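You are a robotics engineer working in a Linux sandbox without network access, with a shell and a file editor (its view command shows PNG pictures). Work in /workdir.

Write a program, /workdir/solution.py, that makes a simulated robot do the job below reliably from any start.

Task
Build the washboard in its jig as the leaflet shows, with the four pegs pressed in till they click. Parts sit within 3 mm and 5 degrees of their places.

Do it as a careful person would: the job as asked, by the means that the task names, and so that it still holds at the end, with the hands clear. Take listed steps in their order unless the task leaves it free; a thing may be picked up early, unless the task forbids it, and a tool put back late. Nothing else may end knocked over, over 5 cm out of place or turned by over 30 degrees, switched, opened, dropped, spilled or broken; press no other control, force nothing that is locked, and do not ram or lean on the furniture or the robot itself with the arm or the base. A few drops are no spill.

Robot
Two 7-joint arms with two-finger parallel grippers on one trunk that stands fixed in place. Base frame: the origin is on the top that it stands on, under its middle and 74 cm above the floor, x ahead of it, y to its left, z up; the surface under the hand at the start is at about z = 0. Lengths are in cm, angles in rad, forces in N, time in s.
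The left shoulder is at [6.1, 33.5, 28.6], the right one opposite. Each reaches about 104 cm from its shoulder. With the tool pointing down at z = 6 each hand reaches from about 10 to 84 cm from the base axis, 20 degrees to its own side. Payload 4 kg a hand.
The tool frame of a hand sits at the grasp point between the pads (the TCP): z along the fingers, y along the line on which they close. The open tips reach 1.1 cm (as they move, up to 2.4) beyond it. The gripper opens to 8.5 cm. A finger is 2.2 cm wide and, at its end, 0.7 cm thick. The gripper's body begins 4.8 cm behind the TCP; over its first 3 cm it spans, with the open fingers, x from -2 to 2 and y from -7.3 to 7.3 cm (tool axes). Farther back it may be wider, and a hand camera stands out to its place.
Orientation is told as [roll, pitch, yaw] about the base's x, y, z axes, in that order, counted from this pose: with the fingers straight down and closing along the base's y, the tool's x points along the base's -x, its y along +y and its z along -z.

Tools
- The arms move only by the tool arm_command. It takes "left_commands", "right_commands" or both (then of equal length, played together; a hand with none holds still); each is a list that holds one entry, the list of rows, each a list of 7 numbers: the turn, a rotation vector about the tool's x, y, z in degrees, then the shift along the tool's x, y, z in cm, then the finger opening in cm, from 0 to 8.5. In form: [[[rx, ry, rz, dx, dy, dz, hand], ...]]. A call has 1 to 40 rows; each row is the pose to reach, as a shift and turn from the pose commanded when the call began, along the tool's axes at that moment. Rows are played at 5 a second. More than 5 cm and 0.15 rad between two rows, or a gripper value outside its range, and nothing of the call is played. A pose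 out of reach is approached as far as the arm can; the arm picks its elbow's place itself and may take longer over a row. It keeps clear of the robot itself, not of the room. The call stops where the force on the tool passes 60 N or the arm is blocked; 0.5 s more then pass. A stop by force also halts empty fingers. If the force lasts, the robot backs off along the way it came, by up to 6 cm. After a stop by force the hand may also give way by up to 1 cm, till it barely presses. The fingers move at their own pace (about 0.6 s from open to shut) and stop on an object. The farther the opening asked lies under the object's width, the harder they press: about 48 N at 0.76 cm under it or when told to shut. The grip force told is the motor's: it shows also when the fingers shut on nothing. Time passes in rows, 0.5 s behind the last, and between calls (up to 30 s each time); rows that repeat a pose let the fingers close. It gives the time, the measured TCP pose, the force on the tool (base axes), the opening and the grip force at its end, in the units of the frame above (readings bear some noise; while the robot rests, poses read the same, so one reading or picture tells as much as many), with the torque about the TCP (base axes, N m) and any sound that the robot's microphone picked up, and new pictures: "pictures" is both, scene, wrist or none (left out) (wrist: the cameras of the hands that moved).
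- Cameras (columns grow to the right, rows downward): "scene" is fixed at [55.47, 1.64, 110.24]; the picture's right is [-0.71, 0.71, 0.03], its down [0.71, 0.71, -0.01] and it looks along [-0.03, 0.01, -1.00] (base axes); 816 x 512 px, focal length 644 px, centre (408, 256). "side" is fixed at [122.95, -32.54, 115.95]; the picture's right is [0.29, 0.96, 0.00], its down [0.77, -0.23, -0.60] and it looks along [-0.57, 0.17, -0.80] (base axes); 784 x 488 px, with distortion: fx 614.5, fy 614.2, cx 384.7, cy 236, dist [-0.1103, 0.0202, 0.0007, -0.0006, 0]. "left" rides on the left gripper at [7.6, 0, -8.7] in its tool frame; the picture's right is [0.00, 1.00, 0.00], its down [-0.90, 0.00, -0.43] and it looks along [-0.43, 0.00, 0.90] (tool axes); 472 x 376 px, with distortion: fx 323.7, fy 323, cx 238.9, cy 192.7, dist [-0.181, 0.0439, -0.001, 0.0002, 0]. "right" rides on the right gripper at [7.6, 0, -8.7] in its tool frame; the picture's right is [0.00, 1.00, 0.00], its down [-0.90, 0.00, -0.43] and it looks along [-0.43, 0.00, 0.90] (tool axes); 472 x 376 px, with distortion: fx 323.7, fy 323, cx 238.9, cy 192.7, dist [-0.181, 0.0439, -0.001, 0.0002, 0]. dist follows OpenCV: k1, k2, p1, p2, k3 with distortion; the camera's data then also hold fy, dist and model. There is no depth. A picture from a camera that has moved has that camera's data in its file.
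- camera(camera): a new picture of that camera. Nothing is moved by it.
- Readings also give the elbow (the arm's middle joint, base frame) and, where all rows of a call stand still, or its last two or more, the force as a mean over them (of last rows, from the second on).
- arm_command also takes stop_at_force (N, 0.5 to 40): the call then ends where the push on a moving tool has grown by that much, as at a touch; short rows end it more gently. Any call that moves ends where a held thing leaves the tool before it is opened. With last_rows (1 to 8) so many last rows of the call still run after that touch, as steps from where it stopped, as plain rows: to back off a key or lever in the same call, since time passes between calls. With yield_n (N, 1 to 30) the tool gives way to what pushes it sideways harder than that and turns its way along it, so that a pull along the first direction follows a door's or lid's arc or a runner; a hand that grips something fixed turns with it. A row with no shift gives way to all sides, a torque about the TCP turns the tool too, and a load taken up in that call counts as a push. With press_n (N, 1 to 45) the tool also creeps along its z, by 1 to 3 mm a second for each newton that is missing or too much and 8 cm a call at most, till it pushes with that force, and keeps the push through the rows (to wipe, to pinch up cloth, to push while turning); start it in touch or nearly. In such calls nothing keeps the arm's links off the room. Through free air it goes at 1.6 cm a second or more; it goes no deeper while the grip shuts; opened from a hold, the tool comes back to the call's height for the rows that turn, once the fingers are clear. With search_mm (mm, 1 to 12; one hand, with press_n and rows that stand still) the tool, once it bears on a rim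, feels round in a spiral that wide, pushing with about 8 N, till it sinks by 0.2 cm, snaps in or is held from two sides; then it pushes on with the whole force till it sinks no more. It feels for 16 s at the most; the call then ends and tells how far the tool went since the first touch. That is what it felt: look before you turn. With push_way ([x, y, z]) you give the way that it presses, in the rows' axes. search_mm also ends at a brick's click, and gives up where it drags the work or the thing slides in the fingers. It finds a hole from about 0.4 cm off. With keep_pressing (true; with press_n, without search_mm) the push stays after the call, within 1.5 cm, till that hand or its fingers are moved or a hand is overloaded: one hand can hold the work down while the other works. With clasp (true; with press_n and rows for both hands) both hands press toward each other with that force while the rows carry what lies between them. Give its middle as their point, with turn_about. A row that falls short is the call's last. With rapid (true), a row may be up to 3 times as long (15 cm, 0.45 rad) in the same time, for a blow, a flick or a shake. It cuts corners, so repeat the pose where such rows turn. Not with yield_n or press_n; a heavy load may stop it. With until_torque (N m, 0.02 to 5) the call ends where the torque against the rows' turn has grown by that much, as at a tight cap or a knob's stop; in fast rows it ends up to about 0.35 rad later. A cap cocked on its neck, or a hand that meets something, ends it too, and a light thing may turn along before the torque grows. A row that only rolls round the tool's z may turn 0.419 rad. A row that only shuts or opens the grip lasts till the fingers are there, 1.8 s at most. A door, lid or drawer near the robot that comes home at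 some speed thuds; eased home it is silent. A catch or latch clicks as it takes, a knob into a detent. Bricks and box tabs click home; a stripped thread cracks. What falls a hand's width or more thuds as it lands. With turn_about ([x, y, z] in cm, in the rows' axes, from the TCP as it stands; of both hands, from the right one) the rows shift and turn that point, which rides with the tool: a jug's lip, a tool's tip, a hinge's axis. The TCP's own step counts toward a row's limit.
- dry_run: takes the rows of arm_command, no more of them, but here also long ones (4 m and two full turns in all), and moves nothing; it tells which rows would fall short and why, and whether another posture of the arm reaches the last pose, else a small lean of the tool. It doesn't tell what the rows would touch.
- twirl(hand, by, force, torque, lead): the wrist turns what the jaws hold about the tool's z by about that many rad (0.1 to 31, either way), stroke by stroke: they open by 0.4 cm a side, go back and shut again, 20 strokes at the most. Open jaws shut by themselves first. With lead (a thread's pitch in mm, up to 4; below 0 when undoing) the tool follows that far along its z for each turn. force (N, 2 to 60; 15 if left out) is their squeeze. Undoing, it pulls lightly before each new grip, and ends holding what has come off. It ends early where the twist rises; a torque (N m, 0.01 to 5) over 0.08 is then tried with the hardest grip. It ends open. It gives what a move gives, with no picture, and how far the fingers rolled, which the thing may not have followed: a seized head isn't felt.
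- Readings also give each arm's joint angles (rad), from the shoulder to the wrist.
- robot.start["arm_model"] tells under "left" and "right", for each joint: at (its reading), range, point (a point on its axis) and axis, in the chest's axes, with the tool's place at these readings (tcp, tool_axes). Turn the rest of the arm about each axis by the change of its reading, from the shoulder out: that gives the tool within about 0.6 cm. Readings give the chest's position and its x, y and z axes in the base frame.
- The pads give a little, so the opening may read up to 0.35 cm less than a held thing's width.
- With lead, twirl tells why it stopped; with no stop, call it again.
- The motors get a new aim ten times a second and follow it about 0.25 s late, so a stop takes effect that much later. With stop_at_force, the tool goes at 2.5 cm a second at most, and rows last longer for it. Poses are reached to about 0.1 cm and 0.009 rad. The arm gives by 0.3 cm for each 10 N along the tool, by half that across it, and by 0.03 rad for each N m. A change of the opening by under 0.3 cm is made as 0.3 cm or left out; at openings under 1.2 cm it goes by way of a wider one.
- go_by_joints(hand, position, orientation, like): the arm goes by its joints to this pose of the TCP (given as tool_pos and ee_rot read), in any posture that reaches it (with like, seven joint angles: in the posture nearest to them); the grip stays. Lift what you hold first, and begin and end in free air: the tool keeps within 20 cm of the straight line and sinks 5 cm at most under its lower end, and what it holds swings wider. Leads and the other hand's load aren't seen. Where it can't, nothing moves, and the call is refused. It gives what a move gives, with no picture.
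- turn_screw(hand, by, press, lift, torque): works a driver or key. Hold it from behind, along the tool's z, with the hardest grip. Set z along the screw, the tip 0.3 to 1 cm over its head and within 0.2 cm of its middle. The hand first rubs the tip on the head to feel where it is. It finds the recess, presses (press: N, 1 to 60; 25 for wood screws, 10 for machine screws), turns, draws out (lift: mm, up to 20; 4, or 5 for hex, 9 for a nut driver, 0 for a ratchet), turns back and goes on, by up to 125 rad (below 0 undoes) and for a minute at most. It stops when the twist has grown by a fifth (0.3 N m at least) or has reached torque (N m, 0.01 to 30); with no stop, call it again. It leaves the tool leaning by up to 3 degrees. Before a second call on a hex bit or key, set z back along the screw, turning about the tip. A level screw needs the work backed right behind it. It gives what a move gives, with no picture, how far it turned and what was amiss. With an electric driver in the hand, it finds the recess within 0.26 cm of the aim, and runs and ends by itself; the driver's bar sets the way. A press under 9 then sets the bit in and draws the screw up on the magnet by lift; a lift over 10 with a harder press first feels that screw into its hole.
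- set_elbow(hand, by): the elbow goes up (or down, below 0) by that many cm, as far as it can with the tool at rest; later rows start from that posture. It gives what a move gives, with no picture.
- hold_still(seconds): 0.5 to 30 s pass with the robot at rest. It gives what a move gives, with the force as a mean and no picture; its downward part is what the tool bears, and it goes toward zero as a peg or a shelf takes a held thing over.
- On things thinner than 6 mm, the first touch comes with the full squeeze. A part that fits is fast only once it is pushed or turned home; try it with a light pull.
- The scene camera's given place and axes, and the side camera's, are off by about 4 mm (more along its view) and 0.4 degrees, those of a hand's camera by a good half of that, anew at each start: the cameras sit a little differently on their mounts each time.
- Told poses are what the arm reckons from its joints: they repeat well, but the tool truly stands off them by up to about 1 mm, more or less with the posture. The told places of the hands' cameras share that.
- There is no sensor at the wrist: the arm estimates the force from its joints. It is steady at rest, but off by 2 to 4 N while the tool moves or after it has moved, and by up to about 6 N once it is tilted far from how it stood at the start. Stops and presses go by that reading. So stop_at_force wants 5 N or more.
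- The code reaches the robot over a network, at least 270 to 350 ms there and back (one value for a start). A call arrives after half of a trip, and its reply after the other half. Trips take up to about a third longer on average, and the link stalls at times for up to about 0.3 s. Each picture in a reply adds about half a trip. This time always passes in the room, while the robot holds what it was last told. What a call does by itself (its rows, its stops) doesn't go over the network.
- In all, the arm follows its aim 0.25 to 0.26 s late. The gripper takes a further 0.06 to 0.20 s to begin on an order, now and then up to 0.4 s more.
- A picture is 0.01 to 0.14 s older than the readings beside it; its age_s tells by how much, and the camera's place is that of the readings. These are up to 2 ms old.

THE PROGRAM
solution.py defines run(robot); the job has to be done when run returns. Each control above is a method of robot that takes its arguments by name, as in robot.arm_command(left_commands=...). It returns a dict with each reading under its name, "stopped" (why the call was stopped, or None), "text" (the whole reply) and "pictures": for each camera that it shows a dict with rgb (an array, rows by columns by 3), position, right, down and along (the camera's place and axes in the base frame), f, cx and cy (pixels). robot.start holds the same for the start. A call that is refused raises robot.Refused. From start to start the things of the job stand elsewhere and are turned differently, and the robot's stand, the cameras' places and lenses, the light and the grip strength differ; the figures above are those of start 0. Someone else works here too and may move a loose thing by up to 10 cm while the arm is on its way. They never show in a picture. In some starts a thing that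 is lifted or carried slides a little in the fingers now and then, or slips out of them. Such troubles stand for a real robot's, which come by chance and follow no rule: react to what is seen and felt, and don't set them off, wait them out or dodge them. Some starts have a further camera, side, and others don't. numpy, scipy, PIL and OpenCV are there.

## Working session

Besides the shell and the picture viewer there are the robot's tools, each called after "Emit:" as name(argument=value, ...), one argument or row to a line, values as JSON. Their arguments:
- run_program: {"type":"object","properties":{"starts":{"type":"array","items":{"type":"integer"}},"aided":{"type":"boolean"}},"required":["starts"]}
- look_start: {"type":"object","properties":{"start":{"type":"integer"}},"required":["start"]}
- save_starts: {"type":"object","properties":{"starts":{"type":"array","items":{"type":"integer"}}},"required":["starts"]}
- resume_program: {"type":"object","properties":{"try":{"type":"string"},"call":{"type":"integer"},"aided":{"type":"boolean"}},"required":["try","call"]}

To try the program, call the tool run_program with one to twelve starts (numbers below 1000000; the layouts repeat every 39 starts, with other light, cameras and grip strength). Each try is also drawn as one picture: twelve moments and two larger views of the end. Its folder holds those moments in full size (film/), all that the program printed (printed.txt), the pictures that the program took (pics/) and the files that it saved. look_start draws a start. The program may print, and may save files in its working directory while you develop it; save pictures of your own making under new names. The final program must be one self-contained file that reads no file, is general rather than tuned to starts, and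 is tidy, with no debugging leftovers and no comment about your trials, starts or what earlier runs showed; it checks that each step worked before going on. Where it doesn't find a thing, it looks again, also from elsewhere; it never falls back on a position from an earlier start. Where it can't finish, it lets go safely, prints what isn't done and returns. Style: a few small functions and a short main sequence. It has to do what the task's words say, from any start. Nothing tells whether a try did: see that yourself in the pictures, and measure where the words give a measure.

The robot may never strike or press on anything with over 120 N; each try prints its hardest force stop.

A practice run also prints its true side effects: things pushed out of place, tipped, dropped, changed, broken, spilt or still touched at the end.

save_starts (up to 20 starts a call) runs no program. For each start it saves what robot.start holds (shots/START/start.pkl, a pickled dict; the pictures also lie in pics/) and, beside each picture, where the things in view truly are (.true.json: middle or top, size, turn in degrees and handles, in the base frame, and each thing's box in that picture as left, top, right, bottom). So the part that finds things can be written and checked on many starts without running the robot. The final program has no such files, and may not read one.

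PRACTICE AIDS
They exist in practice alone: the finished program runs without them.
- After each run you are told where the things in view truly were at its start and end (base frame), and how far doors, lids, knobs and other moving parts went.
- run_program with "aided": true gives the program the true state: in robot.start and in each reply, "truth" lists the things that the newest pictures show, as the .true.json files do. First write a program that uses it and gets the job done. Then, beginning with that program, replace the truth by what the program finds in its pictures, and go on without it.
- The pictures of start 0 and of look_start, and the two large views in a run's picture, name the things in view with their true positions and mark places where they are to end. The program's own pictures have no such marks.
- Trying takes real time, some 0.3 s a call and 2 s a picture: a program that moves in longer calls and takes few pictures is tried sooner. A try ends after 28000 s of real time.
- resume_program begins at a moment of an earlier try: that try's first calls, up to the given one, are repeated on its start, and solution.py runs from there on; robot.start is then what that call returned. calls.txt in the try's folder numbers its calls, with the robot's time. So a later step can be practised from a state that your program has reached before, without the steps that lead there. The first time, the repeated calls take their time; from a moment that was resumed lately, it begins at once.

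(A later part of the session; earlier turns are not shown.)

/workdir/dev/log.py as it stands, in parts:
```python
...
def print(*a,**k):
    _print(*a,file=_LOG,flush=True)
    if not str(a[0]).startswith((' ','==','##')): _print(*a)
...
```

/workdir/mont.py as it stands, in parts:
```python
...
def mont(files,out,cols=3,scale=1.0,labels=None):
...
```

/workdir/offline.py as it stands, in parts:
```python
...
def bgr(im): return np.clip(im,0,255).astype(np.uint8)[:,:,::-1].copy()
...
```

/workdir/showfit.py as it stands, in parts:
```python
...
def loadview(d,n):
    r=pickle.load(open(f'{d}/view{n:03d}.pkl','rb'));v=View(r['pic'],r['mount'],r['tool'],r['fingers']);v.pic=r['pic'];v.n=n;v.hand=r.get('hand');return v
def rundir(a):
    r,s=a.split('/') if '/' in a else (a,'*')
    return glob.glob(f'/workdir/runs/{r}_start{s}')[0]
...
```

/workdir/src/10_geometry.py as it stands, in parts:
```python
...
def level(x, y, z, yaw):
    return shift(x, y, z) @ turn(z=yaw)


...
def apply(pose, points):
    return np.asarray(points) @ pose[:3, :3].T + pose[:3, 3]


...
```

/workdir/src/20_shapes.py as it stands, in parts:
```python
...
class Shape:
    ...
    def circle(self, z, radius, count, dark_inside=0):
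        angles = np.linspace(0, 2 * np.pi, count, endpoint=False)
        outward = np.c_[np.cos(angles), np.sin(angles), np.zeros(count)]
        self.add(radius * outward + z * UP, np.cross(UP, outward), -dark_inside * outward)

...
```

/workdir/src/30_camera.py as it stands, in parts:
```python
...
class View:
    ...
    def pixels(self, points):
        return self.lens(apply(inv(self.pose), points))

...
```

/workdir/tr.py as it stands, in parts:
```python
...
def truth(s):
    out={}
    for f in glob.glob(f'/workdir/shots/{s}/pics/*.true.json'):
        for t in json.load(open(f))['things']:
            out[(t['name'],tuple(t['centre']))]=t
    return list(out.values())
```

```bash
cd /workdir && cat dev/log.py build.sh resume.sh lg.sh; echo ------; cat smoke.py; echo -----; cat dev/mockhooks.py
```

```text
# ======== DEV HOOKS
import pickle as _pk, os as _os
_print=print;_LOG=open('log.txt','w')
def print(*a,**k):
    _print(*a,file=_LOG,flush=True)
    if not str(a[0]).startswith((' ','==','##')): _print(*a)
np.set_printoptions(precision=2,suppress=True,linewidth=200)
_N=[0]; _B=[None]
def _s(T):
    u=untwist(T); return '[%.2f %.2f %.2f | %.1f %.1f %.1f]'%(*u[:3],*np.degrees(u[3:]))
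def _t(T):
    l,y=lean_and_yaw(T); return '[%.2f %.2f %.2f | lean %.1f %.1f yaw %.1f]'%(*T[:3,3],*np.degrees(l[:2]),np.degrees(y))
_play=Arm.play
def _logplay(self,poses,**o):
    try: ok=_play(self,poses,**o)
    except Stuck as e: ok=e
    r=self.reply;h=self.hand
    ex=[l for l in r['text'].split('\n') if not l.startswith(('left_','right_','time','chest','left joints allow','right joints allow','stops so'))]
    e=untwist(inv(poses[-1])@self.pose)
    print('  t%.0f %s n%d %s err[%.2f %.2f %.2f|%.1f %.1f %.1f] F%s T%s gap %.2f/%.0f q3=%.1f q7=%.1f'%(r['time'],h[0],len(poses),_t(self.pose),*e[:3],*np.degrees(e[3:]),r[h+'_contact_force'],r[h+'_ft_torque'],self.gap,r[h+'_grasp_force'],r[h+'_joint angles'][2],r[h+'_joint angles'][6]),o or '',' | '.join(ex)[:400])
    if isinstance(ok,Stuck): raise ok
    return ok
Arm.play=_logplay
_look=Arm.look
def _loglook(self,*a,**k):
    v=_look(self,*a,**k);_N[0]+=1;v.n=_N[0];v.saved=1
    _pk.dump(dict(pic=v.pic,mount=inv(v.told)@v.pose,tool=v.tool,fingers=v.fingers,hand=self.hand),open('view%03d.pkl'%v.n,'wb'))
    return v
Arm.look=_loglook
_vinit=View.__init__
def _loginit(self,picture,*a,**k):
    _vinit(self,picture,*a,**k);self.pic=picture
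View.__init__=_loginit
_F=[0]
_FITS=[];_QUIET=[0];_INH=[0]
_ml=Bench.measure_load
def _logml(self,*a,**k):
    _INH[0]=1
    try: return _ml(self,*a,**k)
    finally: _INH[0]=0
Bench.measure_load=_logml

class _Counted:
    def __init__(s,robot,n=0): s._r=robot;s.n=n;s.start=robot.start;s.Refused=robot.Refused
    def __getattr__(s,k):
        f=getattr(s._r,k)
        def g(*a,**kw):
            s.n+=1;return f(*a,**kw)
        return g
def checkpoint(bench):
    r=bench.robot
    def strip(o): return {k:v for k,v in vars(o).items() if k not in('robot','arms','shape')}
    things=[(t.kind,strip(t)) for t in bench.things]
    st=dict(things=things,arms=[{**strip(a),'reply':{k:v for k,v in a.reply.items() if k not in('pictures','truth')},'load':bench.things.index(a.load) if a.load else None} for a in bench.arms],n=r.n,bench={k:v for k,v in strip(bench).items() if k not in ('things','views')})
    _pk.dump(st,open('ck%03d.pkl'%r.n,'wb'));print('== checkpoint',r.n,[t.kind for t in bench.things if t.built][-1:])
def restore(robot,st):
    b=Bench.__new__(Bench);b.robot=_Counted(robot,st['n']);b.things=[];b.arms=[];b.views=[];vars(b).update(st.get('bench',{}))
    for k,d in st['things']:
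        t=Thing(k,d['pose']);vars(t).update(d);b.things.append(t)
    for d in st['arms']:
        a=Arm.__new__(Arm);vars(a).update(d);a.robot=b.robot;a.load=None if d['load'] is None else b.things[d['load']];b.arms.append(a)
    return b

_Bi=Bench.__init__
def _binit(self,robot): _Bi(self,_Counted(robot))
Bench.__init__=_binit
_put_in=put_in
def put_in(bench,seat,*a,**k):
    checkpoint(bench);print('#### put_in',seat.kind);return _put_in(bench,seat,*a,**k)
def _quiet(name):
    f=globals()[name]
    def g(*a,**k):
        _QUIET[0]+=1
        try: return f(*a,**k)
        finally: _QUIET[0]-=1
    globals()[name]=g
_quiet('find');_quiet('refit');_quiet('best_fit')
def _note(views,thing,pose,sup,boxes,pivot,spread,tag=''):
    if _QUIET[0]: return
    pv=thing.pose if pivot is None else pivot;_F[0]+=1
    print('    fit#%d %s%s %s views %s sup %.2f -> %s delta %s'%(_F[0],thing.kind,' INHAND' if _INH[0] else '',tag,[getattr(v,'n',0) for v in views],sup,_s(pose),_s(inv(pv)@pose@inv(thing.pose)@pv)))
    _FITS.append(dict(views=[getattr(v,'n',0) for v in views],kind=thing.kind,prior=thing.pose,pose=pose,sup=sup,spread=spread,boxes=list(boxes),pivot=pivot))
    _pk.dump(_FITS,open('fits.pkl','wb'))
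_refit=refit;_best=best_fit
def refit(views,thing,spread,boxes,pivot=None,starts=()):
    r=_refit(views,thing,spread,boxes,pivot,starts);_note(views,thing,*r,boxes,pivot,spread);return r
def best_fit(views,kind,pose,boxes):
    r=_best(views,kind,pose,boxes);_note(views,Thing(kind,pose),*r,boxes,None,None,'BEST');return r
_survey=Bench.survey
def _logsurvey(self,*a,**k):
    r=_survey(self,*a,**k)
    for t in self.things: print('  STOCK',t.kind,t.built,_s(t.pose))
    for a in self.arms: print('  mount',untwist(a.mount)*[1,1,1,1e3,1e3,1e3])
    return r
Bench.survey=_logsurvey

_quiet('peg_at');_peg_at=peg_at
def peg_at(views,head,boxes):
    r=_peg_at(views,head,boxes);_note(views,Thing('peg',frame(head)),*r,boxes,None,None,'AT %s axis %s'%(head,r[0][:3,2]));return r
_find_pegs=find_pegs
def find_pegs(bench):
    checkpoint(bench);print('#### find_pegs');_find_pegs(bench);checkpoint(bench)
_put_peg=put_peg
def put_peg(bench,*a,**k):
    checkpoint(bench);print('#### put_peg');return _put_peg(bench,*a,**k)
_settle=Arm.settle
def _logsettle(self,pose,tips):
    _settle(self,pose,tips);print('    settled miss',(apply(self.pose,tips)-apply(pose,tips))[[0,-1]].ravel(),'feet',apply(self.pose,tips)[[0,-1]].ravel())
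Arm.settle=_logsettle
_lower=lower
def lower(bench,arm,seat,height,*a):
    r=_lower(bench,arm,seat,height,*a);print('    LOWER',seat.kind,'to %.2f'%height,r,'heights',(apply(arm.pose@arm.hold,seat.feet)-apply(seat.where(),seat.feet))[:,2]);return r
_pick=pick
def pick(bench,part,arm,grasp):
    print('    PICK',part.kind,arm.hand,'slant %.0f'%np.degrees(np.arccos(np.clip(-grasp[2,2],-1,1))),_s(part.pose),_t(part.pose@grasp));return _pick(bench,part,arm,grasp)
import traceback as _tb
_run=run
def run(robot):
    try: _run(robot)
    except Exception as e:
        print('  '+_tb.format_exc());print('CRASH',repr(e)[:150])
#!/bin/bash
cd /workdir; cat src/[0-9]*.py "$@" > solution.py; python3 -m py_compile solution.py && wc -l solution.py
#!/bin/bash
# ./resume.sh "RUN_startS:CALL ..." [extra dev files]: builds solution.py that restores the checkpoint whose time matches, and calls RESUME(bench)
cd /workdir; L="$1"; shift
python3 - $L <<'PY'
import sys,base64,zlib
bs=[base64.b64encode(zlib.compress(open('/workdir/runs/%s/ck%03d.pkl'%(a.split(':')[0],int(a.split(':')[1])),'rb').read())).decode() for a in sys.argv[1:]]
open('/workdir/dev/_resume.py','w').write(f'''
def RESUME(bench): finish(bench)
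def run(robot):
    import base64,zlib
    sts=[_pk.loads(zlib.decompress(base64.b64decode(b))) for b in {bs!r}]
    def off(st): return sum(norm(np.subtract(robot.start[a['hand']+'_tool_pos'],a['reply'][a['hand']+'_tool_pos'])) for a in st['arms'] if a['hand']+'_tool_pos' in robot.start)+0.001*abs(robot.start.get('time',0)-max(a['reply']['time'] for a in st['arms']))
    bench=restore(robot,min(sts,key=off))
    try: RESUME(bench)
    except Stuck as e: print('STUCK',e)
    except Exception as e:
        print('  '+_tb.format_exc());print('CRASH',repr(e)[:150])
''')
PY
./build.sh dev/log.py dev/_resume.py "$@"
#!/bin/bash
# lg.sh RUN_startS 'sedrange' [width]
sed -n "$2" /workdir/runs/$1/log.txt | sed 's/err\[[^]]*\]//; s/q3=.*q7=[-0-9.]*//; s/stopped in row \([0-9]*\) ([a-z]* hand): the force on the tool changed.*/TOUCH \1/; s/views \[[^]]*\]//; s/  */ /g' | cut -c1-${3:-170}
------
"""kinematic mock: planning and control flow on saved layouts, with perfect sight. usage: smoke.py [log] starts.."""
import sys,os,glob,pickle,time,traceback,io,contextlib
os.environ['OMP_NUM_THREADS']='1'
import numpy as np
from multiprocessing import Pool
from tr import truth
LOG='log' in sys.argv
src=''.join(open(f).read() for f in sorted(glob.glob('/workdir/src/[0-9]*.py')))
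NAMES={'washboard jig':'jig','washboard leg':'leg','washboard rail':'rail','washboard leaflet':'leaflet','rail board':'rail tray','leg board':'leg tray'}
def job(s):
    G={};exec(compile(src,'src','exec'),G);g=type('G',(),{k:staticmethod(v) if callable(v) and not isinstance(v,type) else v for k,v in G.items() if not k.startswith('__')})
    T=[]
    for t in truth(s):
        k=NAMES.get(t['name'],t['name']);c=list(t['centre'])
        if k in('jig','leaflet','rail tray','leg tray'): c[2]=0
        p=g.level(*c,np.radians(t['yaw']))
        if k=='peg' and t['tilt']>1:
            p=PEGS(s,t,g)
        if k=='leg' and t['tilt']>3: p=p@g.turn(x=np.radians(t['tilt']))
        T.append((k,p))
    class R:
        Refused=KeyError
        def __init__(r):
            r.start=pickle.load(open(f'/workdir/shots/{s}/start.pkl','rb'));r.t=0;r.n=0;r.arms={};r.state={k:v for k,v in r.start.items() if k not in('pictures',)}
            r.pose={h:g.frame(r.start[h+'_tool_pos'],g.Rotation.from_euler('xyz',r.start[h+'_ee_rot']).as_matrix())@g.DOWN for h in('left','right')}
            r.cam={h:np.linalg.inv(r.pose[h])@g.View(r.start['pictures'][h]).told for h in r.pose};r.width=3.2
        def reply(r,text=''):
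            r.n+=1
            for h,p in r.pose.items():
                r.state[h+'_tool_pos']=p[:3,3].copy();r.state[h+'_ee_rot']=g.Rotation.from_matrix((p@g.DOWN)[:3,:3]).as_euler('xyz')
            r.state.update(time=r.t,stopped=None,text=text);return dict(r.state)
        def arm_command(r,**k):
            for h in r.pose:
                if h+'_commands' in k:
                    rows=np.array(k[h+'_commands'][0]);assert 1<=len(rows)<=40
                    P=[r.pose[h]]+[r.pose[h]@g.twist(np.r_[x[3:6],np.radians(x[:3])]) for x in rows]
                    for a,b in zip(P,P[1:]):
                        d=g.untwist(np.linalg.inv(a)@b);assert np.linalg.norm(d[:3])<5 and np.linalg.norm(d[3:])<.15,d
                    r.pose[h]=P[-1];r.state[h+'_finger_gap']=rows[-1,6] if rows[-1,6]>0 else r.width;r.t+=len(rows)/5+.9
            return r.reply('click' if 'press_n' in k else '')
        def hold_still(r,seconds): r.t+=seconds;return r.reply()
        def go_by_joints(r,hand,position,orientation,like):
            r.pose[hand]=g.frame(position,g.Rotation.from_euler('xyz',orientation).as_matrix())@g.DOWN;return r.reply()
        def camera(r,camera):
            c=r.pose[camera]@r.cam[camera];p=dict(r.start['pictures'][camera]);p.update(rgb=p['rgb'][:8,:8],position=c[:3,3],right=c[:3,0],down=c[:3,1],along=c[:3,2]);r.t+=.6;r.n+=1
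            return dict(pictures={camera:p})
    r=R();used=set()
    def find(views,kind,middle,half,known):
        out=[]
        for i,(k,p) in enumerate(T):
            if k==kind and i not in used: used.add(i);out.append(G['Thing'](k,p))
        if not out and kind in('leaflet',): out=[G['Thing'](kind,g.level(22,-20,0,2.36))]
        return out
    G['find']=find;G['fit']=lambda views,thing,*a,**k:(thing.pose,.9);G['calibrate']=lambda *a:None
    _pick=G['pick']
    def pick(bench,part,arm,grasp,*a,**k):
        r.width=G['WIDTHS'][part.kind];notes.append(arm.hand[0]+part.kind[:2]+(('%.0f'%np.degrees(np.arccos(np.clip(-grasp[2,2],-1,1)))) if part.kind=='peg' else ''));return _pick(bench,part,arm,grasp,*a,**k)
    G['pick']=pick;notes=[]
    if os.path.exists('/workdir/dev/mockhooks.py'): exec(open('/workdir/dev/mockhooks.py').read(),dict(G=G,g=g,T=T,r=r,np=np,notes=notes))
    if LOG:
        os.chdir('/tmp');exec(open('/workdir/dev/log.py').read(),G)
    out=io.StringIO();t0=time.time()
    with contextlib.redirect_stdout(out):
        try: G['run'](r)
        except Exception: print(traceback.format_exc()[-900:])
    return '%d: t%.0f n%d cpu%.0f %s | %s'%(s,r.t,r.n,time.time()-t0,' '.join(notes),out.getvalue().strip().replace('\n',' ; ')[:1200])
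def PEGS(s,t,g):
    f='/workdir/pegtruth.pkl'
    if os.path.exists(f):
        for p in pickle.load(open(f,'rb')).get(s,[]):
            if np.linalg.norm(p[:3,3]-t['centre'])<.5: return p
    return g.level(*t['centre'],np.radians(t['yaw']))@g.turn(x=np.radians(t['tilt']))
if __name__=='__main__':
    S=[int(a) for a in sys.argv[1:] if a.isdigit()] or range(39)
    with Pool(2) as P:
        for o in P.imap(job,S): print(o,flush=True)
-----
_P=[p for k,p in T if k=='peg'];_B=[]
G['dark_spots']=lambda views,known:[g.apply(p,[0,0,.6]) for p in _P]
_bi=G['Bench'].__init__
def _binit(self,robot): _bi(self,robot);_B.append(self)
G['Bench'].__init__=_binit
def _peg_at(views,head,boxes):
    P=[t.pose for t in _B[0].all('peg')]+_P
    return G['upright_frame'](min(P,key=lambda p:round(np.linalg.norm(g.apply(p,[0,0,.6])-head),1))),.9
G['peg_at']=_peg_at
```

```bash
cd /workdir && cat t_spots.py; echo -------; cat t_peg2.py; echo -------; cat t_peg4.py; echo ------; cat t_fall.py; echo -----; cat offline.py t_ck.py
```

```text
from showfit import *
from t_ck import load
from multiprocessing import Pool
cases=[('022/0',536,range(179,189)),('022/5',447,range(154,164)),('022/6',447,range(162,172)),('022/17',444,range(125,135)),('022/11',977,range(292,302))]+[('025/%d'%s,None,None) for s in (0,5,11,13,17,22)]
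PLUM=(0.3,-1.3,1)
def job(c):
    r,ck,ns=c;d=rundir(r);s=int(r.split('/')[1]);b=load(d,ck)
    if ns is None:
        I=pickle.load(open(d+'/info.pkl','rb'));ns=I['survey'];T=[t for t in I['truth'] if t['name']=='peg'];b.rack=I['rack']
    else: T=[t for t in truth(s) if t['name']=='peg']
    V=[loadview(d,n) for n in ns];assert min(v.eye[2] for v in V)>38,[v.eye for v in V]
    t0=time.time();tray=find(V,'rail tray',b.rack[:2],(12,12),b.boxes())
    if not tray: return r+' no tray'
    tray=tray[0]
    if apply(inv(tray.pose),b.rack)[0]>0: tray.pose=tray.pose@turn(z=np.pi)
    sockets=apply(tray.pose,[(-3.2,y,2.9) for y in HOLDERS])
    spots=[]
    for z in (0.8,1.7,2.9):
        pairs=ring((.5,.5),(1.5,1.5),z,(3,3))
        spots+=scan(V,(z,1,cue(DARK,.35,.6,pairs),cue(PLUM,.1,.6,pairs)),tray.pose[:2,3],(24,24),b.boxes(),12)
    out=[];seen=[]
    for p,sc in sorted(spots,key=lambda s:-s[1]):
        p=p[:3,3]
        if all(norm((p-q)[:2])>1.5 for q in seen):
            seen.append(p);e=min(norm((p-t['centre'])[:2]) for t in T)
            out.append('%.2f%s'%(sc,'P(%.1f z%.1f)'%(e,p[2]) if e<1.4 else 's' if norm((sockets-p)[:,:2],axis=1).min()<1.3 else '(%.0f,%.0f)'%tuple(p[:2])))
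    return r+' %.1fs '%(time.time()-t0)+' '.join(out[:12])
with Pool(2) as P:
    for o in P.imap(job,cases): print(o)
-------
from showfit import *
from multiprocessing import Pool
PLUM=(0.3,-1.3,1)
def heads(views,middle,half,known,count,heights):
    spots=[]
    for z in heights:
        pairs=ring((.5,.5),(1.5,1.5),z,(3,3))
        spots+=scan(views,(z,1,cue(DARK,.35,.6,pairs),cue(PLUM,.1,.6,pairs)),middle,half,known,count)
    return sorted(spots,key=lambda s:-s[1])
def peg_at2(views,head,boxes):
    head=heads(views,head[:2],(2.5,2.5),[],1,np.arange(max(.6,head[2]-1.2),head[2]+1.3,.3))[0][0][:3,3]
    h0=head
    slants=[turn(z=yaw)@turn(y=np.pi/2) for yaw in np.arange(12)*np.pi/6]+[turn(z=yaw)@turn(y=2.2) for yaw in np.arange(8)*np.pi/4]+[turn(y=np.pi*(head[2]<2.1))]
    pegs=[Thing('peg',frame(head)@s@shift(z=-.55)) for s in slants]
    fits=[fit(views,p,p.spread,boxes,reaches=(8,5,3,2,2)) for p in pegs]
    fits.sort(key=lambda r:-r[1])
    return fits[0][0],fits[0][1],h0,[(round(f[1],2),int(np.degrees(np.arccos(f[0][2,2])))) for f in fits[:5]]
cases=[]
for s in (0,5,11,13,17,22):
    d=rundir('025/%d'%s);I=pickle.load(open(d+'/info.pkl','rb'))
    cases+=[(d,ns,np.array(t['centre']),t['tilt']) for t,ns in I['close'] if t['name']=='peg']
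cases+=[(rundir(r),ns,np.array(c),-1) for r,ns,c in (('022/5',(176,177,178),(53.33,-30,1.8)),('022/5',(179,180,181),(62.67,-15.33,.9)),('022/17',(141,142,143),(53.67,-25,.9)),('022/17',(147,148,149),(45,-39.67,1.8)),('022/17',(153,154,155),(59.67,-31,2.8)),('022/5',(182,183,184),(69.33,-15,2.8)))]
def job(c):
    d,ns,c,tilt=c;V=[loadview(d,n) for n in ns];t0=time.time()
    pose,sup,h0,top=peg_at2(V,c+[.3,-.3,.3],[])
    return '%s %d t%d sup %.2f err %s slant %.0f head0 err %s %s %.1fs'%(d[-10:],ns[0],tilt,sup,pose[:3,3]-c,np.degrees(np.arccos(pose[2,2])),h0-apply(pose,.55*UP),top,time.time()-t0),[draw(v,[(Thing('peg',pose),pose,[])],2,crop=170) for v in V]
if __name__=='__main__':
    ims=[]
    with Pool(2) as P:
        for o,im in P.imap(job,cases): print(o);ims+=[cv2.resize(i,(170,170)) for i in im]
    mont(ims,'v/a.png',9,1)
-------
import t_peg2
from t_peg2 import *
def fit2(views, thing, spread, boxes=(), pivot=None, start=np.zeros(6), reaches=(8, 4, 2, 2),play=.07):
    pivot = thing.pose if pivot is None else pivot
    rest = inv(pivot) @ thing.pose
    start=np.r_[start,np.zeros(2*len(views))]
    for stage in (reaches[:1], reaches[1:]):
        sightings = [sighting(view, thing, pivot @ twist(start[:6]) @ rest, boxes) for view in views]
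        cameras = [inv(view.pose) @ pivot for view, _ in sightings]
        def poses_for(six):
            moved = twist(six[:6]) @ rest
            return [shift(*s)@camera @ moved for camera,s in zip(cameras,six[6:].reshape(-1,2))]
        start, support = align(sightings, poses_for, np.r_[spread,[play]*(2*len(views))], start, stage)
    return pivot @ twist(start[:6]) @ rest, support[:3].min()
t_peg2.fit=fit2
with Pool(2) as P:
    for o,im in P.imap(job,cases): print(o.replace('np.float64',''))
------
from showfit import *
from t_ck import load
from multiprocessing import Pool
BRIGHT=(1,0,0)
def lifted(looks,by):
    h,turns,*cues=looks
    return (h+by,turns,*[(*c[:3],c[3]+by*UP) for c in cues])
LY={'rail':(turn(y=np.pi/2),(1.2,72,cue(BRIGHT,.2,.5,ring((7,.8),(7.2,1.7),2.4,(8,0)))),[(0,0,z,0,0,s) for z in (-1.5,1.5) for s in (0,np.pi/2)]+[(0,0,0,0,0,np.pi/2)]),
 'head board':(turn(x=np.pi/2),(.3,72,cue(RED,.4,.5,ring((2.3,5.8),(3.7,7.2),.6,(3,6)))),[]),
 'ribbed panel':(turn(x=np.pi/2),(.3,72,cue(GREY,.4,.5,ring((5.3,5.6),(6.9,7.3),.6,(5,5)))),[(0,0,0,0,np.pi/2,0)]),
 'leg':(np.eye(4),lifted(LOOKS['leg'],-.8),[])}
SP={'rail':(.5,.5,.5,.1,.1,.2),'leg':(.5,.5,.5,.2,.05,.05),'head board':(.5,.5,.5,.1,.1,.1),'ribbed panel':(.5,.5,.5,.1,.1,.1)}
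def fallen(views,kind,middle,known,mask):
    c=[]
    lie,looks,starts=LY[kind]
    for by in (0,.9,2,3.2): c+=[(p,sc,lie,starts) for p,sc in scan(views,lifted(looks,by),middle,(25,25),mask,5)]
    c=sorted(c,key=lambda c:-c[1])[:10]
    if kind=='rail':
        u=[]
        for by in (-1,0): u+=[(p,sc,np.eye(4),TRIES['rail'][1]) for p,sc in scan(views,lifted(LOOKS['rail'],by),middle,(25,25),mask,4)]
        c+=sorted(u,key=lambda c:-c[1])[:5]
    out=[]
    for p,sc,lie,starts in c:
        th=[Thing(kind,p@turn(y=t)@lie@twist(np.array(s,float))) for s in [np.zeros(6),*starts] for t in ((0,-.2,.2) if kind=='rail' and lie[2,2]<.5 else (0,))]
        pose,sup=max((fit(views,t,SP[kind],known) for t in th),key=lambda r:r[1])
        out.append((sc*sup,sc,sup,pose))
    res=[]
    for o in sorted(out,key=lambda o:-o[0]):
        if all(distance(o[3],r[3])>2.2 for r in res): res.append(o)
    return res
def job(s):
    d=rundir('025/%d'%s);b=load(d);I=pickle.load(open(d+'/info.pkl','rb'));V=[loadview(d,n) for n in I['survey']];out=[];ims=[]
    b.things=[t for t in b.things if t.kind in('jig','leaflet') or any(norm(t.pose[:3,3]-u['centre'])<.5 for u in I['truth'])]
    for kind in sys.argv[1:]:
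        kind=kind.replace('_',' ')
        T=[t for t in I['truth'] if NAMES.get(t['name'],t['name'])==kind and not any(norm(u.pose[:3,3]-t['centre'])<.5 for u in b.things)]
        if not T: continue
        t0=time.time();res=fallen(V,kind,np.mean([t['centre'][:2] for t in T],0)+[5,-4],b.boxes(),b.boxes(*b.all('jig')))
        out.append('%d %s (%d) %.0fs'%(s,kind,len(T),time.time()-t0))
        for m,sc,sup,p in res[:len(T)+2]:
            t=min(T,key=lambda t:norm(p[:3,3]-t['centre']));e=p[:3,3]-t['centre']
            out.append('   m%.2f sc%.2f sup%.2f tilt %.0f '%(m,sc,sup,np.degrees(np.arccos(abs(p[2,2]))))+('err %s t%d'%(e,t['tilt']) if norm(e)<3 else 'FALSE %s'%p[:3,3]))
    return '\n'.join(out)
if __name__=='__main__':
  with Pool(2) as P:
    for o in P.imap(job,(0,5,11,13,17,22)): print(o)
-----
"""dev helpers: the program's code in a namespace + fake robot from saved starts"""
import sys,pickle,numpy as np,cv2,glob,os,time
exec(''.join(open(f).read() for f in sorted(glob.glob('/workdir/src/[0-9]*.py'))))
from tr import truth
from mont import mont
np.set_printoptions(precision=2,suppress=True,linewidth=200)
class Fake:
    Refused=Exception
    def __init__(s,n): s.start=pickle.load(open(f'/workdir/shots/{n%39}/start.pkl','rb'))
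NAMES={'washboard jig':'jig','washboard leg':'leg','washboard rail':'rail','washboard leaflet':'leaflet','rail board':'rail tray','leg board':'leg tray'}
def true_poses(s):
    out=[]
    for t in truth(s%39):
        k=NAMES.get(t['name'],t['name']);c=list(t['centre'])
        if k in('jig','leaflet','rail tray','leg tray','panel board','pen pot'): c[2]=0
        out.append((k,level(*c,np.radians(t['yaw'])),t))
    return out
def bgr(im): return np.clip(im,0,255).astype(np.uint8)[:,:,::-1].copy()
def survey_views(d,tag='survey',mounts=None):
    V=[]
    for r in pickle.load(open(d+'/survey.pkl','rb')):
        if tag in (None,r['tag']):
            v=View(r['pic'],mounts[r['hand']] if mounts else np.eye(4),r['tool'],placed(r['tool'],finger_boxes(r['gap'])));v.hand=r['hand'];v.pic=r['pic'];V.append(v)
    return V
def calib(views,things,others=[],verbose=False):
    x=np.zeros(6+3*len(things))
    def poses(x): return [t.pose@level(*x[6+3*k:8+3*k],0,x[8+3*k]) for k,t in enumerate(things)]
    for reaches in ((6,4),(3,2),(2,2)):
        P=poses(x)
        for v in views: v.pose=v.told@twist(x[:6])
        items=[(v,k,sighting(v,t,P[k],[b for o in things+others if o is not t for b in o.boxes()])) for v in views for k,t in enumerate(things)]
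        items=[i for i in items if len(i[2][1])>10]
        def pf(x):
            M=twist(x[:6]);P=poses(x)
            return [inv(v.told@M)@P[k] for v,k,_ in items]
        x,sup=align([i[2] for i in items],pf,[.25]*3+[.005]*3+[.3,.3,.03]*len(things),x,reaches)
    return x,sup
from offline import *
def load(d,n=None):
    f=sorted(glob.glob(d+'/ck*.pkl'))[-1] if n is None else d+'/ck%03d.pkl'%n
    st=pickle.load(open(f,'rb'));b=Bench.__new__(Bench);b.things=[];b.arms=[];vars(b).update(st.get('bench',{}))
    for k,dd in st['things']:
        t=Thing(k,dd['pose']);vars(t).update(dd);b.things.append(t)
    for dd in st['arms']:
        a=Arm.__new__(Arm);vars(a).update(dd);a.load=None if dd['load'] is None else b.things[dd['load']];b.arms.append(a)
    return b
```

```bash
cd /workdir; cat showfit.py; cat tr.py; ls runs | tr '\n' ' '; ls dev
```

```text
import sys,pickle,numpy as np,cv2,glob,os
from offline import *
def loadview(d,n):
    r=pickle.load(open(f'{d}/view{n:03d}.pkl','rb'));v=View(r['pic'],r['mount'],r['tool'],r['fingers']);v.pic=r['pic'];v.n=n;v.hand=r.get('hand');return v
def rundir(a):
    r,s=a.split('/') if '/' in a else (a,'*')
    return glob.glob(f'/workdir/runs/{r}_start{s}')[0]
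def draw(v,items,z=2,im=None,crop=None):
    if im is None: im=cv2.resize(bgr(v.pic['rgb']),None,fx=z,fy=z,interpolation=cv2.INTER_CUBIC)
    P=[]
    for th,pose,boxes in items:
        _,e=sighting(v,th,pose,boxes)
        if not len(e): continue
        uv,n,w=nearest_edges(v,e,inv(v.pose)@pose,2);p=v.pixels(apply(pose,e[:,0]));P.append(p)
        for a,b,c in zip(p,uv,w):
            cv2.circle(im,tuple(((a+.5)*z*16-8).astype(int)),20,(0,255,0) if np.linalg.norm(a-b)<.8 and c>.2 else (255,0,255),-1,cv2.LINE_AA,4)
    if crop and P:
        P=np.concatenate(P);c=((P.min(0)+P.max(0))/2*z).astype(int);h=crop//2
        c=np.clip(c,h,np.array(im.shape[1::-1])-h);im=im[c[1]-h:c[1]+h,c[0]-h:c[0]+h]
    return im
if __name__=='__main__':
    # showfit.py zoom crop RUN/START:fit[+fit][@viewindex] ...
    z=float(sys.argv[1]);crop=int(sys.argv[2]);ims=[];L=[]
    for a in sys.argv[3:]:
        r,f=a.split(':');d=rundir(r);F=pickle.load(open(d+'/fits.pkl','rb'));f,_,vi=f.partition('@')
        fs=[F[int(k)-1] for k in f.split('+')]
        for n in ([fs[0]['views'][int(vi)]] if vi else fs[0]['views'][:3]):
            ims.append(draw(loadview(d,n),[(Thing(f['kind'],f['pose']),f['pose'],f['boxes']) for f in fs],z,crop=crop));L.append(a+' v%d'%n)
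    mont(ims,'/workdir/v/a.png',min(len(ims),max(1,1560//ims[0].shape[1])),1,L)
import json,pickle,glob,numpy as np
def truth(s):
    out={}
    for f in glob.glob(f'/workdir/shots/{s}/pics/*.true.json'):
        for t in json.load(open(f))['things']:
            out[(t['name'],tuple(t['centre']))]=t
    return list(out.values())
003_start6 004_start6 005_start13 006_start12 007_start12 008_start12 009_start12 010_start12 011_start12 012_start12 013_start12 013_start6 014_start0 014_start11 014_start17 014_start23 014_start3 014_start5 015_start1 015_start10 015_start13 015_start14 015_start15 015_start16 015_start18 015_start2 015_start4 015_start7 015_start8 015_start9 016_start0 016_start12 016_start7 017_start0 017_start12 017_start7 018_start0 018_start12 018_start13 018_start17 018_start22 018_start7 019_start12 020_start12 021_start0 021_start11 021_start12 021_start17 021_start22 021_start5 021_start6 021_start7 022_start0 022_start11 022_start12 022_start17 022_start22 022_start5 022_start6 022_start7 023_start6 024_start6 025_start0 025_start11 025_start13 025_start17 025_start22 025_start5 _resume.py
aided.py
collect.py
log.py
mockhooks.py
probe1.py
probe2.py
probe3.py
probe4.py
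```

View /workdir/start0/pics/000_scene.png

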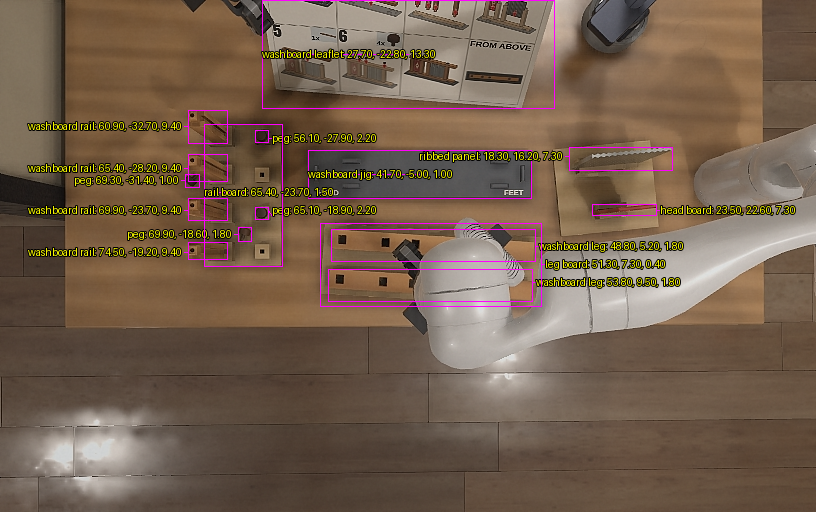

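```bash
cd /workdir && grep -n -i -B7 -A6 "snap" runs/024_start6/log.txt | sed 's/err\[[^]]*\]//; s/q3=.*q7=[-0-9.]*//; s/  */ /g' | cut -c1-230 | head -70
```

```text
34- t889 r n4 [46.87 -17.13 25.14 | lean -0.1 0.2 yaw -179.8] F[-0.3, -0.7, -0.9] T[0.08, -0.12, 0.05] gap 0.00/36 
35- t890 r n2 [46.85 -17.12 23.11 | lean -0.1 0.2 yaw 179.7] F[0.4, -1.7, -1.5] T[0.29, 0.03, 0.12] gap 0.00/35 
36- t894 r n21 [46.97 -17.11 22.03 | lean -0.1 0.2 yaw 179.7] F[-0.1, -0.6, -0.5] T[0.1, -0.09, 0.05] gap 0.00/36 {'stop_at_force': 6} stopped in row 13 (right hand): the force on the tool changed by as much as was asked; the comm
37- t898 r n15 [46.99 -17.12 21.98 | lean -0.0 -0.1 yaw 179.8] F[-1.0, 0.1, 6.2] T[-0.07, -0.01, -0.03] gap 0.00/38 {'press_n': 6} 
38- TEXT s: [46.99, -17.12, 21.98] | right_ee_rot: [0.0, 0.002, 3.138] | right_contact_force: [-1.0, 0.1, 6.2] | right_mean force: [-1.02, 0.05, 5.85] | right_ft_torque: [-0.07, -0.01, -0.03] | right_finger_gap: 0.0 | right_grasp_
39- t902 r n15 [46.98 -17.13 21.76 | lean -0.0 -0.1 yaw 179.8] F[-2.5, -1.1, 9.7] T[0.14, -0.17, 0.09] gap 0.00/38 {'press_n': 10} 
40- TEXT .98, -17.13, 21.76] | right_ee_rot: [0.0, 0.002, 3.138] | right_contact_force: [-2.5, -1.1, 9.7] | right_mean force: [-2.37, -0.89, 9.19] | right_ft_torque: [0.14, -0.17, 0.09] | right_finger_gap: 0.0 | right_grasp_force:
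41: t905 r n15 [47.03 -17.09 21.46 | lean -0.1 -0.3 yaw 179.8] F[-1.0, -3.1, 16.4] T[0.41, 0.07, 0.16] gap 0.00/38 {'press_n': 15} heard: snap
42: TEXT 21.46] | right_ee_rot: [0.002, 0.005, 3.138] | right_contact_force: [-1.0, -3.1, 16.4] | right_mean force: [-0.8, -2.35, 13.94] | right_ft_torque: [0.41, 0.07, 0.16] | right_finger_gap: 0.0 | right_grasp_force: 38.0 | rig
43- t909 r n15 [47.05 -17.09 21.46 | lean -0.0 -0.4 yaw 179.8] F[-1.3, -2.4, 20.0] T[0.3, 0.11, 0.19] gap 0.00/39 {'press_n': 20} 
44- TEXT 7.05, -17.09, 21.46] | right_ee_rot: [0.0, 0.007, 3.138] | right_contact_force: [-1.3, -2.4, 20.0] | right_mean force: [-1.25, -2.56, 19.76] | right_ft_torque: [0.3, 0.11, 0.19] | right_finger_gap: 0.0 | right_grasp_force
45- t913 r n15 [47.13 -17.05 21.46 | lean -0.1 -0.6 yaw 179.8] F[-0.4, -2.4, 24.5] T[0.09, 0.2, 0.2] gap 0.00/38 {'press_n': 26} 
46- TEXT 3, -17.05, 21.46] | right_ee_rot: [0.002, 0.01, 3.138] | right_contact_force: [-0.4, -2.4, 24.5] | right_mean force: [-0.79, -2.43, 25.42] | right_ft_torque: [0.09, 0.2, 0.2] | right_finger_gap: 0.0 | right_grasp_force: 3
47- t917 r n15 [47.26 -17.01 21.44 | lean -0.0 -0.9 yaw 179.8] F[-3.5, -3.7, 34.1] T[0.13, -0.13, 0.12] gap 0.00/38 {'press_n': 34} 
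48- TEXT -17.01, 21.44] | right_ee_rot: [0.0, 0.016, 3.138] | right_contact_force: [-3.5, -3.7, 34.1] | right_mean force: [-3.27, -3.88, 33.67] | right_ft_torque: [0.13, -0.13, 0.12] | right_finger_gap: 0.0 | right_grasp_force: 38
--
123- fit#27 peg INHAND views [39] sup 0.87 -> [46.15 -9.90 18.61 | 0.1 -0.2 95.8] delta [-0.00 0.00 0.00 | -0.0 0.1 0.0]
124- LOWER peg to 0.00 True heights [0.11]
125- t1036 r n3 [46.12 -9.83 20.98 | lean -0.3 -0.1 yaw -69.1] F[-0.8, -0.7, -0.1] T[0.2, -0.2, 0.24] gap 3.12/0 
126- t1038 r n4 [46.06 -9.93 26.53 | lean -0.3 -0.1 yaw -69.1] F[0.6, -1.9, -1.8] T[0.4, -0.12, 0.11] gap 3.12/0 
127- t1040 r n4 [46.17 -9.94 25.19 | lean -0.2 0.1 yaw -75.4] F[-0.2, -0.4, -1.3] T[0.08, -0.04, 0.02] gap 0.00/34 
128- t1042 r n2 [46.18 -9.92 23.19 | lean -0.3 0.1 yaw -75.3] F[-1.8, 0.8, 0.2] T[-0.02, -0.3, 0.24] gap 0.00/34 
129- t1046 r n21 [46.19 -9.86 22.08 | lean -0.0 0.2 yaw -74.9] F[-0.1, -1.8, 0.0] T[0.22, -0.03, 0.25] gap 0.00/34 {'stop_at_force': 6} stopped in row 13 (right hand): the force on the tool changed by as much as was asked; the com
130: t1050 r n15 [46.48 -9.67 21.46 | lean 0.2 -1.1 yaw -75.1] F[-3.2, -6.2, 44.7] T[0.01, -0.12, 0.06] gap 0.00/38 {'press_n': 45} heard: snap
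131: TEXT .46] | right_ee_rot: [0.019, -0.002, -1.311] | right_contact_force: [-3.2, -6.2, 44.7] | right_mean force: [-2.74, -5.39, 37.15] | right_ft_torque: [0.01, -0.12, 0.06] | right_finger_gap: 0.0 | right_grasp_force: 38.3 | 
132- t1053 r n15 [46.50 -9.66 21.46 | lean 0.3 -1.1 yaw -75.1] F[-3.5, -5.4, 46.3] T[0.02, -0.14, 0.04] gap 0.00/39 {'press_n': 45} 
133- TEXT 6.5, -9.66, 21.46] | right_ee_rot: [0.019, 0.0, -1.311] | right_contact_force: [-3.5, -5.4, 46.3] | right_mean force: [-3.32, -5.78, 44.97] | right_ft_torque: [0.02, -0.14, 0.04] | right_finger_gap: 0.0 | right_grasp_for
134- t1055 r n4 [45.97 -10.03 24.81 | lean 0.1 1.3 yaw -74.9] F[0.4, -1.7, -2.0] T[0.23, 0.01, 0.23] gap 0.00/34 
135- t1062 r n26 [46.02 -9.79 25.20 | lean -0.2 -0.1 yaw 120.2] F[-0.1, -1.0, -1.5] T[0.05, 0.25, 0.13] gap 8.48/0 
136- t1067 r n16 [45.94 -10.08 25.20 | lean -0.2 -0.4 yaw -150.0] F[-0.8, -0.9, -1.8] T[0.07, -0.09, 0.03] gap 8.48/0 
137- t1071 r n16 [46.29 -10.10 25.22 | lean -0.1 0.1 yaw -60.0] F[-0.3, -1.1, -2.1] T[0.27, -0.09, 0.15] gap 8.48/0 
```

```bash
cd /workdir && grep -n "ribbed panel" runs/022_start12/log.txt | cut -c1-200 | head -30; python3 - <<'E'
from tr import truth
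for s in (12,0):
  for t in truth(s):
    if t['name'] in('panel board','head board','ribbed panel','rail board'): print(s,{k:v for k,v in t.items() if k not in('box',)})
E
```

```text
25:  STOCK ribbed panel False [44.00 30.62 7.29 | -0.5 -0.7 95.5]
160:    fit#39 ribbed panel  views [52, 53, 54, 55, 56, 57, 58, 59, 60, 61] sup 0.45 -> [44.00 30.61 7.29 | -0.6 -0.7 95.5] delta [-0.01 0.01 -0.00 | -0.1 -0.0 0.0]
170:  STOCK ribbed panel False [44.00 30.61 7.29 | -0.6 -0.7 95.5]
293:    fit#75 ribbed panel  views [102, 103, 104, 105, 106, 107, 108, 109, 110, 111] sup 0.42 -> [44.02 30.64 7.29 | -0.5 -0.6 95.5] delta [0.02 -0.03 -0.00 | 0.2 -0.0 0.0]
303:  STOCK ribbed panel False [44.02 30.64 7.29 | -0.5 -0.6 95.5]
377:#### put_in ribbed panel
380:    fit#97 ribbed panel BEST views [140, 141] sup 0.42 -> [44.21 29.74 7.30 | -1.3 -1.6 95.0] delta [-0.91 -0.10 0.01 | -1.2 0.0 -0.5]
381:    PICK ribbed panel left slant 0 [44.21 29.74 7.30 | -1.3 -1.6 95.0] [44.04 29.72 12.73 | lean 0.2 -1.8 yaw 95.0]
383:    fit#98 ribbed panel  views [142] sup 0.59 -> [44.19 29.73 7.30 | -1.3 -1.6 95.1] delta [-0.02 -0.02 -0.00 | -0.0 0.0 0.1]
386:    fit#99 ribbed panel INHAND  views [143] sup 0.49 -> [44.17 29.75 7.29 | -1.1 -1.4 95.2] delta [-0.11 -0.01 -0.00 | -0.1 0.0 -0.0]
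388:    fit#100 ribbed panel INHAND  views [144] sup 0.50 -> [44.18 29.73 11.45 | -1.4 -1.3 95.3] delta [0.03 0.01 -0.03 | -0.0 0.3 -0.1]
395:    fit#103 ribbed panel INHAND  views [149] sup 0.50 -> [42.09 -2.12 27.33 | -0.1 -0.2 90.0] delta [-0.00 0.00 0.00 | 0.0 -0.0 -0.0]
397:    fit#104 ribbed panel INHAND  views [150] sup 0.47 -> [46.05 0.51 25.15 | -0.1 -0.2 90.0] delta [-0.01 0.00 0.01 | -0.0 -0.0 0.0]
403:    fit#105 ribbed panel INHAND  views [151] sup 0.47 -> [45.98 0.47 24.43 | -0.5 0.4 89.8] delta [-0.01 -0.00 -0.01 | -0.0 0.3 0.0]
404:    LOWER ribbed panel to 12.40 False heights [15.02 14.87]
414:    fit#106 ribbed panel INHAND  views [152] sup 0.49 -> [45.95 0.45 24.44 | 0.1 -0.1 89.9] delta [-0.01 0.00 0.01 | -0.0 -0.0 -0.0]
415:    LOWER ribbed panel to 12.40 False heights [14.97 14.95]
423:    fit#109 ribbed panel INHAND  views [157] sup 0.48 -> [42.11 11.43 27.39 | -0.0 -0.3 89.4] delta [0.01 -0.00 -0.01 | 0.0 0.1 -0.0]
425:    fit#110 ribbed panel INHAND  views [158] sup 0.45 -> [46.00 0.47 25.18 | -0.1 -0.1 89.8] delta [-0.00 0.00 0.00 | -0.0 0.1 0.0]
433:    fit#111 ribbed panel INHAND  views [159] sup 0.49 -> [46.00 0.51 24.36 | -0.3 0.4 90.0] delta [-0.02 0.00 0.01 | -0.0 0.2 -0.0]
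434:    LOWER ribbed panel to 12.40 False heights [14.97 14.85]
440:    fit#112 ribbed panel INHAND  views [160] sup 0.47 -> [45.93 0.40 24.39 | -0.4 0.3 89.0] delta [-0.01 0.00 -0.01 | 0.0 0.5 -0.0]
441:    LOWER ribbed panel to 12.40 False heights [15.   14.86]
452:    fit#113 ribbed panel INHAND  views [161] sup 0.50 -> [46.02 0.39 24.39 | -0.2 0.2 90.9] delta [0.01 -0.00 -0.01 | 0.0 0.1 0.0]
453:    LOWER ribbed panel to 12.40 False heights [14.98 14.91]
464:    fit#114 ribbed panel INHAND  views [162] sup 0.49 -> [45.72 0.50 24.41 | -0.2 0.1 89.8] delta [-0.01 -0.00 0.01 | 0.0 0.0 0.0]
465:    LOWER ribbed panel to 12.40 False heights [14.98 14.91]
470:    fit#115 ribbed panel INHAND  views [163] sup 0.49 -> [45.94 0.44 24.42 | -0.1 -0.0 89.9] delta [0.00 -0.00 -0.00 | 0.0 0.0 -0.0]
471:    LOWER ribbed panel to 12.40 False heights [14.98 14.94]
479:    fit#116 ribbed panel INHAND  views [164] sup 0.49 -> [46.03 0.22 24.36 | -1.1 1.2 89.6] delta [-0.08 -0.00 0.00 | 0.0 1.5 0.0]
12 {'name': 'head board', 'centre': [52.3, 29.6, 7.3], 'size': [5.9, 0.6, 12.9], 'yaw': 95.0, 'tilt': 2, 'foot_top_z': [0.8, 13.8]}
12 {'name': 'ribbed panel', 'centre': [44.1, 28.9, 7.3], 'size': [12.2, 0.6, 12.9], 'yaw': 95.0, 'tilt': 0, 'foot_top_z': [0.8, 13.7]}
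12 {'name': 'rail board', 'centre': [49.5, -33.0, 1.5], 'size': [13.0, 24.0, 2.9], 'yaw': 90.0, 'tilt': 0, 'foot_top_z': [0.0, 2.9]}
0 {'name': 'head board', 'centre': [23.5, 22.6, 7.3], 'size': [5.9, 0.6, 12.9], 'yaw': 141.0, 'tilt': 2, 'foot_top_z': [0.8, 13.8]}
0 {'name': 'ribbed panel', 'centre': [18.3, 16.2, 7.3], 'size': [12.2, 0.6, 12.9], 'yaw': 141.0, 'tilt': 0, 'foot_top_z': [0.8, 13.7]}
0 {'name': 'rail board', 'centre': [65.4, -23.7, 1.5], 'size': [13.0, 24.0, 2.9], 'yaw': 135.0, 'tilt': 0, 'foot_top_z': [0.0, 2.9]}
```

```bash
cd /workdir && python3 - <<'E'
from showfit import *
d=rundir('022/12');ims=[]
hb=level(48.2,29.25,0,np.radians(95))
for n in (140,141):
    v=loadview(d,n);im=cv2.resize(bgr(v.pic['rgb']),None,fx=1.6,fy=1.6,interpolation=cv2.INTER_CUBIC)
    for z,col in ((3.2,(0,255,0)),):
        for x in range(-8,9,2):
            for y in (-4.1,4.1):
                p=v.pixels(apply(hb,[(x,y,z)]))[0];cv2.circle(im,tuple((p*1.6).astype(int)),2,col,-1)
    for x,y in product((-8.5,8.5),(-7.5,7.5)):
        p=v.pixels(apply(hb,[(x,y,.8)]))[0];cv2.circle(im,tuple((p*1.6).astype(int)),3,(0,0,255),-1)
    ims.append(im)
mont(ims,'v/a.png',2,1)
E
```

```text
(no output)
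```

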